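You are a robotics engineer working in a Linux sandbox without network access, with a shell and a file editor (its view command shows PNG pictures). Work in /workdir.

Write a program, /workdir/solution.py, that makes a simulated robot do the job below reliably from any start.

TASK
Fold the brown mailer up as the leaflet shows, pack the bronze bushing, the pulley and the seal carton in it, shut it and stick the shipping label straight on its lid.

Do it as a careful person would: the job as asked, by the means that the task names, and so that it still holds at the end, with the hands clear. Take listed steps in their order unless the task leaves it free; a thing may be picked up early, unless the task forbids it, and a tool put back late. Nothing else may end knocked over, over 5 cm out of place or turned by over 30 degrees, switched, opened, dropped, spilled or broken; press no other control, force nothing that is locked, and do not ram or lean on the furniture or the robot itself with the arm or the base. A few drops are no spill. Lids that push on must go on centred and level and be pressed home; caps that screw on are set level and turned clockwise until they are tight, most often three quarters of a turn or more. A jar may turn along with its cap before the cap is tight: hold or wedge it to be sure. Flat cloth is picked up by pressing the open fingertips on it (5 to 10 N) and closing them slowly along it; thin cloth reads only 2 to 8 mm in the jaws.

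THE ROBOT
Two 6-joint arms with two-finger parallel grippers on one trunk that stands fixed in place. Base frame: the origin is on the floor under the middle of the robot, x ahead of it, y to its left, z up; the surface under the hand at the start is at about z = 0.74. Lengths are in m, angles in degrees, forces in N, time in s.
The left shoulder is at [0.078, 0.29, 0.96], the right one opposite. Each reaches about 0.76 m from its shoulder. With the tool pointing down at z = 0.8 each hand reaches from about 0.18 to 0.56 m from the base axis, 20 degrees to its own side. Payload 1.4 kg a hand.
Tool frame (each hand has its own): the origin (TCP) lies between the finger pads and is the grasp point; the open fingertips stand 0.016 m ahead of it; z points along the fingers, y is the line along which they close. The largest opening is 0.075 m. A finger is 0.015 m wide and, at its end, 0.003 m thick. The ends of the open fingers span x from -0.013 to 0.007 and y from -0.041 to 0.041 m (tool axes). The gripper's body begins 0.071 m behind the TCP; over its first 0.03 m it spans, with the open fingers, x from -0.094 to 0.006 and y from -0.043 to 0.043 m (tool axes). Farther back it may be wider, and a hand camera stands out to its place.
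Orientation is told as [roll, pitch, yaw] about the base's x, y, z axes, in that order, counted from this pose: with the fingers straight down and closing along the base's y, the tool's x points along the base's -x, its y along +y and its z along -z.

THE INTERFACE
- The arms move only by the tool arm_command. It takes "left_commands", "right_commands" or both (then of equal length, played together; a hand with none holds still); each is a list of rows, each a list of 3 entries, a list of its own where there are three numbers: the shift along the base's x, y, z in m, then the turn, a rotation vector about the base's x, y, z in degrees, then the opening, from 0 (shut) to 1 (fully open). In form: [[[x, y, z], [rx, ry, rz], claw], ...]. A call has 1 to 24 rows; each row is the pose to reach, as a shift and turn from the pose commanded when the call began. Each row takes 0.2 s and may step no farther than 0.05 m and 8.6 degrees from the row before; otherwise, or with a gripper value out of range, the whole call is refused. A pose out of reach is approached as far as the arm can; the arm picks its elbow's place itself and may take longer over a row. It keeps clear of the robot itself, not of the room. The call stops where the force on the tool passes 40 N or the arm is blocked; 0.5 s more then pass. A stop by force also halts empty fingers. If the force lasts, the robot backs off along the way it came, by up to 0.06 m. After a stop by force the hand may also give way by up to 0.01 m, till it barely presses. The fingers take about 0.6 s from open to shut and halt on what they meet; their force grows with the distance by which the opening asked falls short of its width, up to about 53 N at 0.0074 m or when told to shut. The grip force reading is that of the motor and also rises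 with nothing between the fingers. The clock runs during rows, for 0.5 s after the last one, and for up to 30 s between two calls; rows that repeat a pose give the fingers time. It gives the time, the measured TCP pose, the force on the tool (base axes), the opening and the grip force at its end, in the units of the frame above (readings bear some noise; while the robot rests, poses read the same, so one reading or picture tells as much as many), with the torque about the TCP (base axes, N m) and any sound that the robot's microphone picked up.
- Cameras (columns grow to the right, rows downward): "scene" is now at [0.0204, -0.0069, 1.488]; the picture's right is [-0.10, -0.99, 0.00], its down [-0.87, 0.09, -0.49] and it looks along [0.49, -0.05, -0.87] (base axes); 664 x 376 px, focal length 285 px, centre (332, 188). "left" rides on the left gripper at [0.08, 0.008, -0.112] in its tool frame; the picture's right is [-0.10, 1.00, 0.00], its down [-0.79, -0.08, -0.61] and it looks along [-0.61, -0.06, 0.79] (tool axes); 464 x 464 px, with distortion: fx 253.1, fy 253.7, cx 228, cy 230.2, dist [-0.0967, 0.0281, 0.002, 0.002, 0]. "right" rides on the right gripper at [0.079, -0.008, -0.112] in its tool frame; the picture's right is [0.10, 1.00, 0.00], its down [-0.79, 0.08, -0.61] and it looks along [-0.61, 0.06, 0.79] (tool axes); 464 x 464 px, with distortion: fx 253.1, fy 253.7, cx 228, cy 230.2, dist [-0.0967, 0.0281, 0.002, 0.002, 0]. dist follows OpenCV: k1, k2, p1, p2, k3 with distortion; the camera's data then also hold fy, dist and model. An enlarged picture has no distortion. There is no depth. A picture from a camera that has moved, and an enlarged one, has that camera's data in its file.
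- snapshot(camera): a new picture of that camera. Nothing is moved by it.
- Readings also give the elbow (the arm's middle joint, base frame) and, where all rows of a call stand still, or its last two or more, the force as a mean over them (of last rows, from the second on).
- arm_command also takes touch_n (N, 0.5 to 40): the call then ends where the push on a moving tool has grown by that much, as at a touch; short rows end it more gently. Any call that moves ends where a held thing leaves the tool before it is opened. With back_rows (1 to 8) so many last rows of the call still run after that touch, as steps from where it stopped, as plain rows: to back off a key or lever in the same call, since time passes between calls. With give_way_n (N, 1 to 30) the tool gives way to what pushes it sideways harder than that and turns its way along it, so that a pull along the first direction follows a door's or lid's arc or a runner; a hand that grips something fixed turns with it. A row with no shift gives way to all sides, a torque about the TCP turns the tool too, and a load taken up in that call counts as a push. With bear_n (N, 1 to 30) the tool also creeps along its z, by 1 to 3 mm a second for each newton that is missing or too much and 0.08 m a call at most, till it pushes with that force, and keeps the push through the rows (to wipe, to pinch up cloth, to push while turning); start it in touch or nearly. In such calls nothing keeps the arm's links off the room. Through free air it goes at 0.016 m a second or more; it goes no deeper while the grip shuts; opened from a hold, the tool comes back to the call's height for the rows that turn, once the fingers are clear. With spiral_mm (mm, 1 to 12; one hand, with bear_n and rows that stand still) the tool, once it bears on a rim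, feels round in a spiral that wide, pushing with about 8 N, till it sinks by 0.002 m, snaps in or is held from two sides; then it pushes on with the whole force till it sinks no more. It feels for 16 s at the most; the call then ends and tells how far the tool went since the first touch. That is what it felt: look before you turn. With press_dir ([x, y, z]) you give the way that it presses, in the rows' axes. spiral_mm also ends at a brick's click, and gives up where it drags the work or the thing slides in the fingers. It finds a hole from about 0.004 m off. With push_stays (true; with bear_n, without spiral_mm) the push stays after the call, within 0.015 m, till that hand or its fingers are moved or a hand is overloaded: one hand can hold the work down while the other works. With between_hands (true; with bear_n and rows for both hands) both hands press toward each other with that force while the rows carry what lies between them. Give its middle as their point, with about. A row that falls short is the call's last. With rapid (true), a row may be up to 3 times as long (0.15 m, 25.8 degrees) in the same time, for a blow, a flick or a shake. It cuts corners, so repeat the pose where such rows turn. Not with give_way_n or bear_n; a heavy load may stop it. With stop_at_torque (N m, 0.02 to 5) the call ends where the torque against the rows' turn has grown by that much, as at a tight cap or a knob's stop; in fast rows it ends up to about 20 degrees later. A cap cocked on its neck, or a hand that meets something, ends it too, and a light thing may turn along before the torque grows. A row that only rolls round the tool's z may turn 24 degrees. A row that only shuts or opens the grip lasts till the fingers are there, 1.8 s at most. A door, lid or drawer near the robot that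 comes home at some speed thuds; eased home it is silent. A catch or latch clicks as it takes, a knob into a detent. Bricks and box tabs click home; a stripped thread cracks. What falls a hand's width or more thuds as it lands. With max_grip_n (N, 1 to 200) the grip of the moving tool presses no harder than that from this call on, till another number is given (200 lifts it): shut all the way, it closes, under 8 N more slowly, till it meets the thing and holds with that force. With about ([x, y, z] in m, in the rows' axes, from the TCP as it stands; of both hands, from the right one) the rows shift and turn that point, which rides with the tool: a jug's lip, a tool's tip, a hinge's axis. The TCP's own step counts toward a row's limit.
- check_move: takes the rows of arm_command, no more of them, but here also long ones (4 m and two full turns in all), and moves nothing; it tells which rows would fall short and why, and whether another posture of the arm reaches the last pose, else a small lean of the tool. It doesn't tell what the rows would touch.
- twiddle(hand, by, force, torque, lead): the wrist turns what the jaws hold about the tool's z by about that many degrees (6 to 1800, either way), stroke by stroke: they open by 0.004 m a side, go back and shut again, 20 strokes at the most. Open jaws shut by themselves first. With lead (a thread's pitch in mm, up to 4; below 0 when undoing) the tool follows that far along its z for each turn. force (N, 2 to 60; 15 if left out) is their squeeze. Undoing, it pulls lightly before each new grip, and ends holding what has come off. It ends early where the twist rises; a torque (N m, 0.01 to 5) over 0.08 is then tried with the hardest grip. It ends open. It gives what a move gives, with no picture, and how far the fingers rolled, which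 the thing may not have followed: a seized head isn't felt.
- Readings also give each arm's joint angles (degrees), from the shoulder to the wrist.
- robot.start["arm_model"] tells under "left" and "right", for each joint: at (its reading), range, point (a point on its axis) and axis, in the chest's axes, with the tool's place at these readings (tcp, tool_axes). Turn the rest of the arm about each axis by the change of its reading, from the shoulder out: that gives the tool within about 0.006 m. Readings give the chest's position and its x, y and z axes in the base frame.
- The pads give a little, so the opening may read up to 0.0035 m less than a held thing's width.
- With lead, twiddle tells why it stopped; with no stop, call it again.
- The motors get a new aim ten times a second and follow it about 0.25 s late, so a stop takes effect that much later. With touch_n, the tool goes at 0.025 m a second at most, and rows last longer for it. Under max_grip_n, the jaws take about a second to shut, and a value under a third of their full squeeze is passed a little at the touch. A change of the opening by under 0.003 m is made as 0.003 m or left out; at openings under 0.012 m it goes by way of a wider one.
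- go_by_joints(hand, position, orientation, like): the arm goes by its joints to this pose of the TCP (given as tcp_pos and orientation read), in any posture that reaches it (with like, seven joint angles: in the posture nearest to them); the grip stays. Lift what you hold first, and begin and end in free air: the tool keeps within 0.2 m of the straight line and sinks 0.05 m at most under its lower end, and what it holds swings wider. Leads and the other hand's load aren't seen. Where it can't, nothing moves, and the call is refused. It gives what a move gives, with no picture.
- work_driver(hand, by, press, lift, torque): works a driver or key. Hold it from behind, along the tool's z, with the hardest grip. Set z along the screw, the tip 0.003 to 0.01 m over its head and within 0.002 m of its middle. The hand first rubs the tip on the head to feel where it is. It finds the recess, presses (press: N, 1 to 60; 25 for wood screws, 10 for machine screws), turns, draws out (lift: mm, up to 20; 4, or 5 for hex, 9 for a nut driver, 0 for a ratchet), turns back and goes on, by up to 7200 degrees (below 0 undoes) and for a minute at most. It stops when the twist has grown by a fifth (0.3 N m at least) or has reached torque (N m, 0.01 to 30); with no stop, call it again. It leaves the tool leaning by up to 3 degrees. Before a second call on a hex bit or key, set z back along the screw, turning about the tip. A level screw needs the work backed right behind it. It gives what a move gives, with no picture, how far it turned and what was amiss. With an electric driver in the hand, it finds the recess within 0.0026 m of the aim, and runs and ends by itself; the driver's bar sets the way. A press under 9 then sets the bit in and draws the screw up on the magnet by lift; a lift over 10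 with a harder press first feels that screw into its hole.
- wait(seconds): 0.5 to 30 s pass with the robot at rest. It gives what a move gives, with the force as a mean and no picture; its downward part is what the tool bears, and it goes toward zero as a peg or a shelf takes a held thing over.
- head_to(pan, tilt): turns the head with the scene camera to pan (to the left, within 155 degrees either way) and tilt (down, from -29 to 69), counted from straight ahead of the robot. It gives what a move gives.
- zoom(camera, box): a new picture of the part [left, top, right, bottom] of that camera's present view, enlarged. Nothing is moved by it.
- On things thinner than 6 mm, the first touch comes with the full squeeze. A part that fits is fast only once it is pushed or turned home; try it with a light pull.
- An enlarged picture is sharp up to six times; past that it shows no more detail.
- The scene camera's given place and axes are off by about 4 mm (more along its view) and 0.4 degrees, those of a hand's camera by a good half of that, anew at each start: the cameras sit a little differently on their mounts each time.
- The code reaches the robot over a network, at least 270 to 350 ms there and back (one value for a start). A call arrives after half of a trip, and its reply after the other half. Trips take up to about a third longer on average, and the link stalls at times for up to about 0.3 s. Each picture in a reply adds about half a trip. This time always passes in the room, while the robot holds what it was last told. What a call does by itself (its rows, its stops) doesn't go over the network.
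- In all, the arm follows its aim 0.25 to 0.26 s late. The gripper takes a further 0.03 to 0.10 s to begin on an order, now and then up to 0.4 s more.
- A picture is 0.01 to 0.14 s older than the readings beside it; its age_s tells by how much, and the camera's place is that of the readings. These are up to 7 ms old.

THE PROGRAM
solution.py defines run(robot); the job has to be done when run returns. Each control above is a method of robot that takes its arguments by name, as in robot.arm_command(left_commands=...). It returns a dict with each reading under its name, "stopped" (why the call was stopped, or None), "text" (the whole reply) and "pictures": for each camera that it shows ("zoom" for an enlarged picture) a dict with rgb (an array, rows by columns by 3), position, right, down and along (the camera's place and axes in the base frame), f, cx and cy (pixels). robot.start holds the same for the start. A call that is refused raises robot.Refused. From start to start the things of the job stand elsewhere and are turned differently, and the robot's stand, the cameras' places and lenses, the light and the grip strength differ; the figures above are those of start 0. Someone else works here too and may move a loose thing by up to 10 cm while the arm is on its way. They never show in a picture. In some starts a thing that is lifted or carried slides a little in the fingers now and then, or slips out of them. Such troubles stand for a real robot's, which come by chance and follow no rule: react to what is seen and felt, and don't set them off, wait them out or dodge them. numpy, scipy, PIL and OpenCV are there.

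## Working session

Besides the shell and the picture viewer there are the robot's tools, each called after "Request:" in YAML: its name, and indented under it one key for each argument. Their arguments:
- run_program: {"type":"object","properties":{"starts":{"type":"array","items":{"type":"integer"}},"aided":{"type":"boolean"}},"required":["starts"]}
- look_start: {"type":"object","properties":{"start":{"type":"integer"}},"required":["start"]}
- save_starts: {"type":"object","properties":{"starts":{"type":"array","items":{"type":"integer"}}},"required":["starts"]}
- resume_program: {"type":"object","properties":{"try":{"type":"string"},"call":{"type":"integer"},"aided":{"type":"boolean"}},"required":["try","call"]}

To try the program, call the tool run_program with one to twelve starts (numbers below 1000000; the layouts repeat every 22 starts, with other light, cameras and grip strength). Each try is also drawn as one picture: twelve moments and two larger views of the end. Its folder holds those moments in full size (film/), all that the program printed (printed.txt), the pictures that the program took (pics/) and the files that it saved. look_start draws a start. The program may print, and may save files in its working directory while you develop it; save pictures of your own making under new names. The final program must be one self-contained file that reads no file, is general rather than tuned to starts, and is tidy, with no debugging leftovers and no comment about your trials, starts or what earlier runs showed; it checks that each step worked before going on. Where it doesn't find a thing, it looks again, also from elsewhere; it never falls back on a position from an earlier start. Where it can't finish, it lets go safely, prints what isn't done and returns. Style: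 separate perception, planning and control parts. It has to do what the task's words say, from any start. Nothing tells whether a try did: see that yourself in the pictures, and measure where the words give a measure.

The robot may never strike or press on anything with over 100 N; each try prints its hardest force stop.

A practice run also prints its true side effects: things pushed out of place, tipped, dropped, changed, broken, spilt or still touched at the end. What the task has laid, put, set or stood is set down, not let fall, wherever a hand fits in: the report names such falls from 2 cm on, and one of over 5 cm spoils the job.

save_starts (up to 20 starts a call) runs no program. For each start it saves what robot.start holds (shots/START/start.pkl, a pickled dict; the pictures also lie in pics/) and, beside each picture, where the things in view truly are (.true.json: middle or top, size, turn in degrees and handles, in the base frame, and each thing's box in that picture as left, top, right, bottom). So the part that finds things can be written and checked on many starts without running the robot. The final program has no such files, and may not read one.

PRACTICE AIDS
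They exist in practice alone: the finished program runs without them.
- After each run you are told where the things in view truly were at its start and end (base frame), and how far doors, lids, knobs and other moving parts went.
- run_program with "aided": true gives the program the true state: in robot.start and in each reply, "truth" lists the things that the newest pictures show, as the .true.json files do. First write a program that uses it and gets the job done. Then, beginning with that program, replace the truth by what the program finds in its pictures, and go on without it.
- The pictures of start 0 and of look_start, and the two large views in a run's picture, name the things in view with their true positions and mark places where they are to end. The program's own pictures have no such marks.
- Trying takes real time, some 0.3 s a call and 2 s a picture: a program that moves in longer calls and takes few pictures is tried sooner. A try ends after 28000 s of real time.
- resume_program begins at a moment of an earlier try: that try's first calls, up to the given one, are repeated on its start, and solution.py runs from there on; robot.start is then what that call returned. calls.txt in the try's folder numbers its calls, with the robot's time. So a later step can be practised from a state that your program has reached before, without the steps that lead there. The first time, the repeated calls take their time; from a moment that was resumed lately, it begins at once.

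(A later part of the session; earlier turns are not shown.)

View /workdir/tmp/a.png

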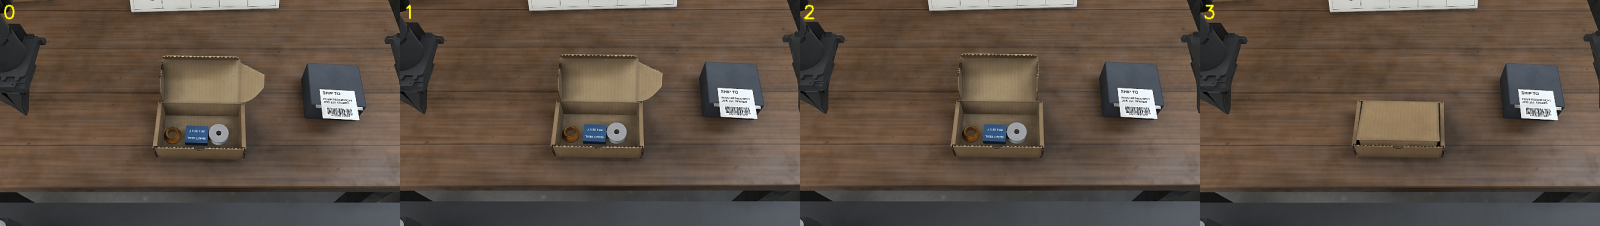

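```bash
cd /workdir && ls && ls dev src && wc -l src/* dev/x.py
```

```text
dev
old
pics
runs
shots
solution.py
src
start0
tmp
dev:
dry.py
e1.py
e10.py
e11.py
e12.py
e13.py
e14.py
e15.py
e16.py
e17.py
e18.py
e19.py
e2.py
e20.py
e21.py
e22.py
e23.py
e24.py
e25.py
e26.py
e27.py
e28.py
e29.py
e3.py
e30.py
e31.py
e32.py
e33.py
e4.py
e5.py
e6.py
e7.py
e8.py
e9.py
fake.py
fric.py
gview.py
kin.py
lags.py
lay.py
mk.py
model.py
mont.py
o.sh
o2.sh
off.py
out.sh
reach_items.py
rect.py
t1.py
wrap.py
x.py

src:
10_base.py
20_arm.py
30_belief.py
35_edges.py
50_rig.py
55_eyes.py
60_plans.py
62_strokes.py
70_steps.py
  243 src/10_base.py
  164 src/20_arm.py
  129 src/30_belief.py
  185 src/35_edges.py
  253 src/50_rig.py
   41 src/55_eyes.py
   82 src/60_plans.py
  173 src/62_strokes.py
   88 src/70_steps.py
  416 dev/x.py
 1774 total
```

```bash
cd /workdir && cat src/10_base.py src/50_rig.py
```

```text
"""Fold the mailer, pack it, shut it and label it."""
import re
from typing import NamedTuple

import cv2
import numpy as np
from scipy.ndimage import map_coordinates
from scipy.optimize import minimize
from scipy.spatial.distance import cdist
from scipy.spatial.transform import Rotation

# ======================================================================================
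# Geometry
# ======================================================================================

DEG = np.pi / 180
MM = 1e-3
TABLE_Z = 0.74
UP = np.array([0.0, 0.0, 1.0])
HANDS = ("left", "right")


class Failure(Exception):
    """A step of the job could not be done."""


def sin(degrees):
    return np.sin(degrees * DEG)


def cos(degrees):
    return np.cos(degrees * DEG)


def wrap(degrees):
    return (degrees + 180) % 360 - 180


def unit(vector):
    vector = np.array(vector, float)
    return vector / np.linalg.norm(vector)


def exp_rot(rotation_vector):
    return cv2.Rodrigues(np.array(rotation_vector, float))[0]


def log_rot(matrix):
    return Rotation.from_matrix(matrix).as_rotvec()


def turn(axis, degrees):
    return exp_rot(unit(axis) * degrees * DEG)


def tool_axes(along, camera_side):
    """Axes of a tool whose fingers point along one direction, its camera toward another."""
    z = unit(along)
    x = unit(np.array(camera_side, float) - z * (z @ camera_side))
    return np.column_stack([x, np.cross(z, x), z])


def other(hand):
    return "right" if hand == "left" else "left"


# ======================================================================================
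# The mailer: flat panels joined by creases
#
# Its own frame lies under the middle of the bottom: X to the right, Y toward the lid.
# ======================================================================================

CARD = 2.8 * MM
BOTTOM_X, BOTTOM_Y = 93.2, 51.7  # half sizes of the bottom, crease to crease, in mm


class Panel:
    def __init__(self, parent, pivot, axis, outline, mirror=(1, 1), slots=()):
        scale = np.array(mirror) * MM
        self.parent = parent
        self.pivot = np.r_[pivot * scale, CARD / 2]
        self.axis = np.array([axis[0] * mirror[1], axis[1] * mirror[0], 0.0])
        self.outline = np.array(outline) * scale
        self.slots = [np.array(slot) * scale for slot in slots]
        hull = cv2.convexHull((self.outline / MM).astype(np.float32))[:, 0] * MM
        self.hull_normals = outward_normals(hull)
        self.hull_offsets = (self.hull_normals * hull).sum(1)

    def depth_inside(self, points):
        """How far points of the flat blank lie inside this panel (negative outside)."""
        return (self.hull_offsets - points @ self.hull_normals.T).min(-1)


def outward_normals(polygon):
    sides = np.roll(polygon, -1, 0) - polygon
    normals = sides[:, ::-1] * [1, -1] / np.linalg.norm(sides, axis=1)[:, None]
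    return normals * np.sign((normals * (polygon - polygon.mean(0))).sum())


def symmetric(half, mirror=(-1, 1)):
    return list(half) + [(x * mirror[0], y * mirror[1]) for x, y in half[::-1]]


def make_panels():
    slots = [[(s * x, y) for x, y in symmetric([(85, 10.8), (89.7, 10.8)], (1, -1))] for s in (1, -1)]
    wall = [(91.2, 51.7), (91.2, 114.6)]
    notch = [(11, 114.6), (9.5, 109.1), (5.5, 105.1)]
    tuck = [(78, 214.2), (78, 249), (75, 260), (67, 268.5), (56, 271.8)]
    ear = [(90, 55), (134.5, 55), (138.3, 59), (138.3, 97), (114, 111.3), (90, 113.3)]
    wing = [(82, 117.7), (94, 119.5), (107, 127), (120.5, 138.7), (136.7, 159.5), (136.7, 189.5), (82, 208.6)]
    outer = symmetric([(93.2, 51.7), (99, 53.3), (157.7, 53.3)], (1, -1))
    top = symmetric([(156.3, 49.2), (163, 49.2)], (1, -1))
    inner = symmetric([(163, 49.2), (225.6, 46.2)], (1, -1))
    along_x, along_y = (1, 0), (0, -1)
    panels = {
        "bottom": Panel(None, (0, 0), along_x, symmetric([(93.2, -51.7), (93.2, 51.7)]), slots=slots),
        "front wall": Panel("bottom", (0, 51.7), along_x, symmetric(wall + notch), (1, -1)),
        "back wall": Panel("bottom", (0, 51.7), along_x, symmetric(wall)),
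        "lid": Panel("back wall", (0, 114.6), along_x, symmetric([(83.3, 114.6), (83.3, 215.3)])),
        "tuck flap": Panel("lid", (0, 214.2), along_x, symmetric(tuck)),
    }
    for side, s in (("left", -1), ("right", 1)):
        panels[side + " front ear"] = Panel("front wall", (90, 0), along_y, ear, (s, -1))
        panels[side + " back ear"] = Panel("back wall", (90, 0), along_y, ear, (s, 1))
        panels[side + " outer wall"] = Panel("bottom", (93.2, 0), along_y, outer, (s, 1))
        panels[side + " wall top"] = Panel(side + " outer wall", (156.3, 0), along_y, top, (s, 1))
        panels[side + " inner wall"] = Panel(side + " wall top", (163, 0), along_y, inner, (s, 1))
        panels[side + " lid wing"] = Panel("lid", (82, 0), along_y, wing, (s, 1))
    return panels


PANELS = make_panels()
NAMES = list(PANELS)
CREASES = NAMES[1:]


def lineage(name):
    """The creases that move a panel."""
    return [] if name == "bottom" else lineage(PANELS[name].parent) + [name]


MOVED_BY = np.array([[crease in lineage(name) for crease in CREASES] for name in NAMES], float)


def sample_cut_edges(step=4 * MM):
    """Points on the cut edges of the flat blank: panel numbers, places, outward normals."""
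    samples = []
    for number, (name, panel) in enumerate(PANELS.items()):
        joined = [p for n, p in PANELS.items() if p.parent == name or n == panel.parent]
        for polygon, sign in [(panel.outline, 1)] + [(slot, -1) for slot in panel.slots]:
            normals = sign * outward_normals(polygon)
            for a, b, normal in zip(polygon, np.roll(polygon, -1, 0), normals):
                count = int(np.linalg.norm(b - a) / step)
                for point in a + np.outer((np.arange(count) + 0.5) / max(count, 1), b - a):
                    if sign < 0 or all(p.depth_inside(point + normal * MM) < -0.3 * MM for p in joined):
                        samples.append((number, np.r_[point, CARD / 2], np.r_[normal, 0]))
    return [np.array(column) for column in zip(*samples)]


EDGE_PANEL, EDGE_POINT, EDGE_NORMAL = sample_cut_edges()


class Mailer:
    """The mailer at one place with given fold angles."""

    def __init__(self, placement, angles):
        self.placement, self.origin = np.array(placement), np.array(placement[:3], float)
        self.yaw = wrap(placement[5] / DEG)
        self.axes = turn(UP, self.yaw)
        self.angles = dict(zip(CREASES, np.array(angles) / DEG))
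        frames = {"bottom": (self.axes @ exp_rot([*placement[3:5], 0]), self.origin)}
        for name, angle in zip(CREASES, angles):
            panel = PANELS[name]
            rotation, shift = frames[panel.parent]
            fold = exp_rot(panel.axis * angle)
            frames[name] = (rotation @ fold, rotation @ (panel.pivot - fold @ panel.pivot) + shift)
        self.frames = frames
        self.rotations = np.array([frames[name][0] for name in NAMES])
        self.shifts = np.array([frames[name][1] for name in NAMES])

    def folded(self, angles):
        """The same mailer with some creases at other angles."""
        return Mailer(self.placement, [angles.get(name, self.angles[name]) * DEG for name in CREASES])

    def at(self, x, y, z):
        """A place given in mm in the mailer's frame."""
        return self.origin + self.axes @ [x * MM, y * MM, z * MM]

    def way(self, x, y, z):
        """A direction given in the mailer's frame."""
        return self.axes @ np.array([x, y, z], float)

    def tool(self, wrist_side, camera_side):
        """Axes of a tool whose wrist and camera lie in these directions from its fingertips."""
        return tool_axes(-self.way(*wrist_side), self.way(*camera_side))

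    def on_panel(self, name, x, y, z=0.0):
        """Where a place of the flat blank (in mm, z from the card's middle) is now."""
        rotation, shift = self.frames[name]
        return rotation @ [x * MM, y * MM, z * MM + CARD / 2] + shift

    def face(self, name):
        """The normal of a panel's inner face, which is the way it goes when folded."""
        return self.frames[name][0][:, 2]

    def distance(self, points, names=NAMES):
        """How far points are from the card."""
        nearest = np.full(points.shape[:-1], np.inf)
        for name in names:
            rotation, shift = self.frames[name]
            local = (points - shift) @ rotation
            height = np.abs(local[..., 2] - CARD / 2) - CARD / 2
            near = height < np.minimum(nearest, 0.06)
            beside = np.maximum(-PANELS[name].depth_inside(local[near][:, :2]), 0)
            nearest[near] = np.minimum(nearest[near], np.hypot(beside, np.maximum(height[near], 0)))
        return nearest

    def pierced(self, starts, ends, names=NAMES):
        """How deep straight rods go through the card."""
        deepest = np.zeros(starts.shape[:-1])
        for name in names:
            rotation, shift = self.frames[name]
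            a, b = (starts - shift) @ rotation, (ends - shift) @ rotation
            through = (a[..., 2] - CARD / 2) * (b[..., 2] - CARD / 2) < 0
            a, b = a[through] - [0, 0, CARD / 2], b[through] - [0, 0, CARD / 2]
            crossing = a + (b - a) * (a[:, 2:] / (a[:, 2:] - b[:, 2:]))
            depth = np.minimum(PANELS[name].depth_inside(crossing[:, :2]), np.minimum(np.abs(a[:, 2]), np.abs(b[:, 2])))
            deepest[through] = np.maximum(deepest[through], depth)
        return deepest

    def first_hit(self, eye, targets, skip=None):
        """For rays from the eye through the targets: the nearest panel and its distance (1 = target)."""
        nearest, hit = np.full(len(targets), np.inf), np.full(len(targets), -1)
        for number, name in enumerate(NAMES):
            rotation, shift = self.frames[name]
            start, rays = (eye - shift) @ rotation, (targets - eye) @ rotation
            face = CARD if start[2] > CARD / 2 else 0.0
            reach = (face - start[2]) / np.where(np.abs(rays[:, 2]) < 1e-9, 1e-9, rays[:, 2])
            inside = PANELS[name].depth_inside(start[:2] + reach[:, None] * rays[:, :2]) > 0
            closer = inside & (reach > 0) & (reach < nearest) & (number != skip)
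            nearest[closer], hit[closer] = reach[closer], number
        return hit, nearest



# ======================================================================================
# Control: moving the fingertips to true poses with soft arms
# ======================================================================================

NO_PUSH = np.zeros(3)
ROWS_PER_CALL = 24


class Stopped(Failure):
    """The robot ended a move early."""


def row_of(stop):
    """The number of the row in which a call was stopped."""
    found = re.search(r"row (\d+)", stop)
    return int(found[1]) if found else 1


class Aim(NamedTuple):
    """A waypoint of the fingertips' middle. What is None stays as it was; a push must be repeated."""
    tip: np.ndarray = None
    axes: np.ndarray = None
    width: float = None
    push: np.ndarray = NO_PUSH


class Row(NamedTuple):
    """One step of an arm: the joint readings wanted and the command that brings them about."""
    wanted: np.ndarray
    command: np.ndarray
    width: float
    push: np.ndarray
    sliding: np.ndarray  # which way each joint last slid, -1 to 1


class Arm:
    def __init__(self, hand, belief, reply):
        self.hand, self.chain, self.belief = hand, CHAINS[hand], belief
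        self.read(reply)
        self.row = Row(self.joints, self.joints, min(self.width, JAW_SPAN), NO_PUSH, np.zeros(6))

    def read(self, reply):
        self.joints = np.delete(reply[self.hand + "_joint angles"], 2) * DEG
        self.width = reply[self.hand + "_gripper_width"]
        self.force = np.array(reply[self.hand + "_contact_force"])

    def stay_here(self):
        self.row = Row(self.joints, self.joints, self.row.width, NO_PUSH, np.zeros(6))

    def errors(self, joints, push):
        """True joint angles less those read, while the fingertips push with a force."""
        bending = self.belief.mean[FLEX[self.hand]] * self.chain.push_torques(joints, push)
        return self.belief.joint_errors(self.hand, joints) - bending

    def pose_at(self, joints, push=NO_PUSH):
        tip, axes = self.chain.tip(joints + self.errors(joints, push))
        return tip + self.belief.mean[BASE_SHIFT[self.hand]], axes

    def pose(self):
        """Where the fingertips are."""
        return self.pose_at(self.joints, self.row.push)

    def aim(self):
        """Where the fingertips were last sent."""
        return Aim(*self.pose_at(self.row.wanted, self.row.push), self.row.width, self.row.push)

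    def postures(self, tips, axes):
        """About the joint readings for many poses at once."""
        return self.chain.solve(tips - self.belief.mean[BASE_SHIFT[self.hand]], axes) - self.belief.mean[OFFSETS[self.hand]]

    def joints_for(self, tip, axes, push=NO_PUSH):
        """The joint readings at which the fingertips truly have a pose, or None."""
        true = self.chain.solve(tip - self.belief.mean[BASE_SHIFT[self.hand]], axes)
        if np.isnan(true).any():
            return None
        joints = true - self.errors(true - self.errors(true, push), push)
        return joints if self.chain.margin(joints) > 0 else None

    def balls(self, joints=None, width=None):
        """The room that the arm takes up, now or at other readings."""
        joints, width = self.joints if joints is None else joints, self.width if width is None else width
        return self.chain.balls(joints + self.errors(joints, NO_PUSH), width) + np.r_[self.belief.mean[BASE_SHIFT[self.hand]], 0]

    def row_after(self, last, wanted, width, push):
        sliding = np.clip(last.sliding + (wanted - last.wanted) / (0.25 * DEG), -1, 1)
        command = wanted + sliding * self.chain.friction(wanted) + self.chain.push_torques(wanted, push) / SERVO_STIFFNESS
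        return Row(wanted, command, width, push, sliding)

    def line(self, last, start, end, count):
        """Rows along a straight line between two aims."""
        rows, swing = [], log_rot(end.axes @ start.axes.T)
        for share in np.arange(1, count + 1) / count:
            tip, push = start.tip + share * (end.tip - start.tip), start.push + share * (end.push - start.push)
            wanted = self.joints_for(tip, exp_rot(share * swing) @ start.axes, push)
            if wanted is None:
                raise Failure(f"the {self.hand} hand cannot reach {np.round(tip, 3)}")
            last = self.row_after(last, wanted, start.width + share * (end.width - start.width), push)
            rows.append(last)
        return rows

    def sweep(self, last, wanted, width):
        """Rows along a straight line of the joints."""
        first, count = last, int(np.abs(wanted - last.wanted).max() / (6 * DEG)) + 1
        rows = []
        for share in np.arange(1, count + 1) / count:
            last = self.row_after(last, first.wanted + share * (wanted - first.wanted), width, NO_PUSH)
            rows.append(last)
        return rows

    def miss(self):
        """From the fingertips to their aim, along the tool's axes."""
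        tip, axes = self.pose()
        return (self.aim().tip - tip) @ axes

    def correction(self):
        """A row that takes out, with the wrist, what the sticking of the joints has left across the tool."""
        row, change = self.row, np.zeros(6)
        slopes = self.chain.tip_slopes(self.joints)[3:5] @ self.pose()[1][:, :2]
        change[3:5] = np.linalg.solve(slopes @ slopes.T + 1e-4 * np.eye(2), slopes @ self.miss()[:2])
        moved = np.abs(change) > 0.15 * DEG
        onward = moved & (change * row.sliding > 0)
        command = np.where(onward, row.command + change, row.command)
        command = np.where(moved & ~onward, self.joints + change + np.sign(change) * self.chain.friction(self.joints), command)
        return row._replace(command=command, sliding=np.where(moved, np.sign(change), row.sliding))

    def step_between(self, first, second):
        """The shift and turn (degrees) of the commanded TCP from one row to another."""
        (start, start_axes), (end, end_axes) = (self.chain.forward(row.command)[:2] for row in (first, second))
        return end - start, log_rot(end_axes @ start_axes.T) / DEG


class Rig:
    """The robot's controls, in true poses."""

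    def __init__(self, robot, belief):
        self.robot = robot
        self.arms = {hand: Arm(hand, belief, robot.start) for hand in HANDS}
        self.clicks = 0

    def take(self, reply):
        for arm in self.arms.values():
            arm.read(reply)
        self.clicks += "click" in str(reply.get("heard"))
        return reply

    def play(self, rows, hold=0, may_slip=0, **options):
        """Run rows for one or both hands, then rest for some more."""
        count = max(map(len, rows.values())) + hold
        rows = {hand: self.led(hand_rows + hand_rows[-1:] * (count - len(hand_rows))) for hand, hand_rows in rows.items()}
        steps = self.shortened([self.arms[hand] for hand in rows], zip(*rows.values()))
        while steps:
            part, steps = steps[:ROWS_PER_CALL], steps[ROWS_PER_CALL:]
            reply = self.send(dict(zip(rows, zip(*part))), options)
            trouble = reply["stopped"] or next((f"{key}: {reply[key]}" for key in reply if "reach" in key), None)
            if trouble:
                left = dict(zip(rows, map(list, zip(*part[min(row_of(trouble), len(part)) - 1:] + steps))))
                left = {hand: left.get(hand, [arm.row]) for hand, arm in self.arms.items()}
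                for hand in HANDS if reply["stopped"] else rows:
                    self.arms[hand].stay_here()
                if may_slip and "held thing left" in trouble:
                    return self.play(left, 1, may_slip - 1, **options)
                raise Stopped(trouble)
        return reply

    def send(self, rows, options):
        commands = {
            hand + "_commands": [
                [*(v.tolist() for v in self.arms[hand].step_between(self.arms[hand].row, row)), float(np.clip(row.width / JAW_SPAN, 0, 1))]
                for row in hand_rows
            ]
            for hand, hand_rows in rows.items()
        }
        reply = self.take(self.robot.arm_command(**commands, **options))
        for hand, hand_rows in rows.items():
            self.arms[hand].row = hand_rows[-1]
        return reply

    @staticmethod
    def led(rows):
        """The same rows with the slow wrist joints commanded a little early."""
        return [a._replace(command=a.command + WRIST_DELAY * (b.wanted - a.wanted)) for a, b in zip(rows, rows[1:] + rows[-1:])]

    @staticmethod
    def shortened(arms, steps):
        """The same steps, with those divided that are longer than the robot allows."""
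        result, last = [], [arm.row for arm in arms]
        for step in steps:
            sizes = [arm.step_between(a, b) for arm, a, b in zip(arms, last, step)]
            count = 1 + int(max(max(np.linalg.norm(shift) / 0.046, np.linalg.norm(swing) / 8.0) for shift, swing in sizes))
            for share in np.arange(1, count + 1) / count:
                result.append([b._replace(command=a.command + share * (b.command - a.command)) for a, b in zip(last, step)])
            last = step
        return result

    def move_together(self, paths, step=20 * MM, spin=5.0, hold=0, **options):
        """Lead the hands through equally many aims, in straight lines of at most step and spin a row."""
        starts = {hand: self.arms[hand].aim() for hand in paths}
        rows = {hand: [self.arms[hand].row] for hand in paths}
        for aims in zip(*paths.values()):
            ends, count = {}, 1
            for (hand, start), aim in zip(starts.items(), aims):
                end = ends[hand] = Aim(*(old if new is None else new for old, new in zip(start, aim)))
                count = max(count, np.linalg.norm(end.tip - start.tip) / step, np.linalg.norm(end.push - start.push) / 4,
                            np.linalg.norm(log_rot(end.axes @ start.axes.T)) / DEG / spin)
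            for hand in paths:
                rows[hand] += self.arms[hand].line(rows[hand][-1], starts[hand], ends[hand], int(np.ceil(count - 0.01)))
            starts = ends
        return self.play({hand: rows[hand][1:] for hand in paths}, hold, **options)

    def move(self, hand, *aims, **options):
        return self.move_together({hand: aims}, **options)

    def approach(self, hand, aim):
        """Go to an aim next to something, slowly at the last, and settle there."""
        way = aim.tip - self.arms[hand].aim().tip
        if np.linalg.norm(way) > 0.02:
            self.move(hand, aim._replace(tip=aim.tip - 0.015 * unit(way)))
        self.move(hand, aim, step=5 * MM, hold=2)
        self.settle(hand)

    def swing(self, goals, hold=0):
        """Take hands through free air to far-off aims, joint by joint."""
        rows = {}
        for hand, aim in goals.items():
            arm = self.arms[hand]
            wanted = arm.joints_for(aim.tip, aim.axes)
            if wanted is None:
                raise Failure(f"the {hand} hand cannot reach {np.round(aim.tip, 3)}")
            rows[hand] = arm.sweep(arm.row, wanted, arm.row.width if aim.width is None else aim.width)
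        self.play(rows, hold)

    def settle(self, *hands, within=1.2 * MM, tries=3):
        """Work hands that hang free closer to their aims."""
        for _ in range(tries):
            arms = [self.arms[hand] for hand in hands]
            rows = {arm.hand: [arm.correction()] for arm in arms if np.linalg.norm(arm.miss()[:2]) > within}
            if not rows:
                return
            self.play(rows, hold=1)

    def view(self, name, box=None):
        """A new picture of a camera, or of a part of its field."""
        if box is None:
            picture = self.robot.snapshot(camera=name)["pictures"][name]
        else:
            picture = self.robot.zoom(camera=name, box=[int(round(side)) for side in box])["pictures"]["zoom"]
        return View(name, picture, {hand: arm.joints for hand, arm in self.arms.items()},
                    {hand: arm.width for hand, arm in self.arms.items()})

    def turn_head(self, pan, tilt):
        self.take(self.robot.head_to(pan=pan, tilt=tilt))
```

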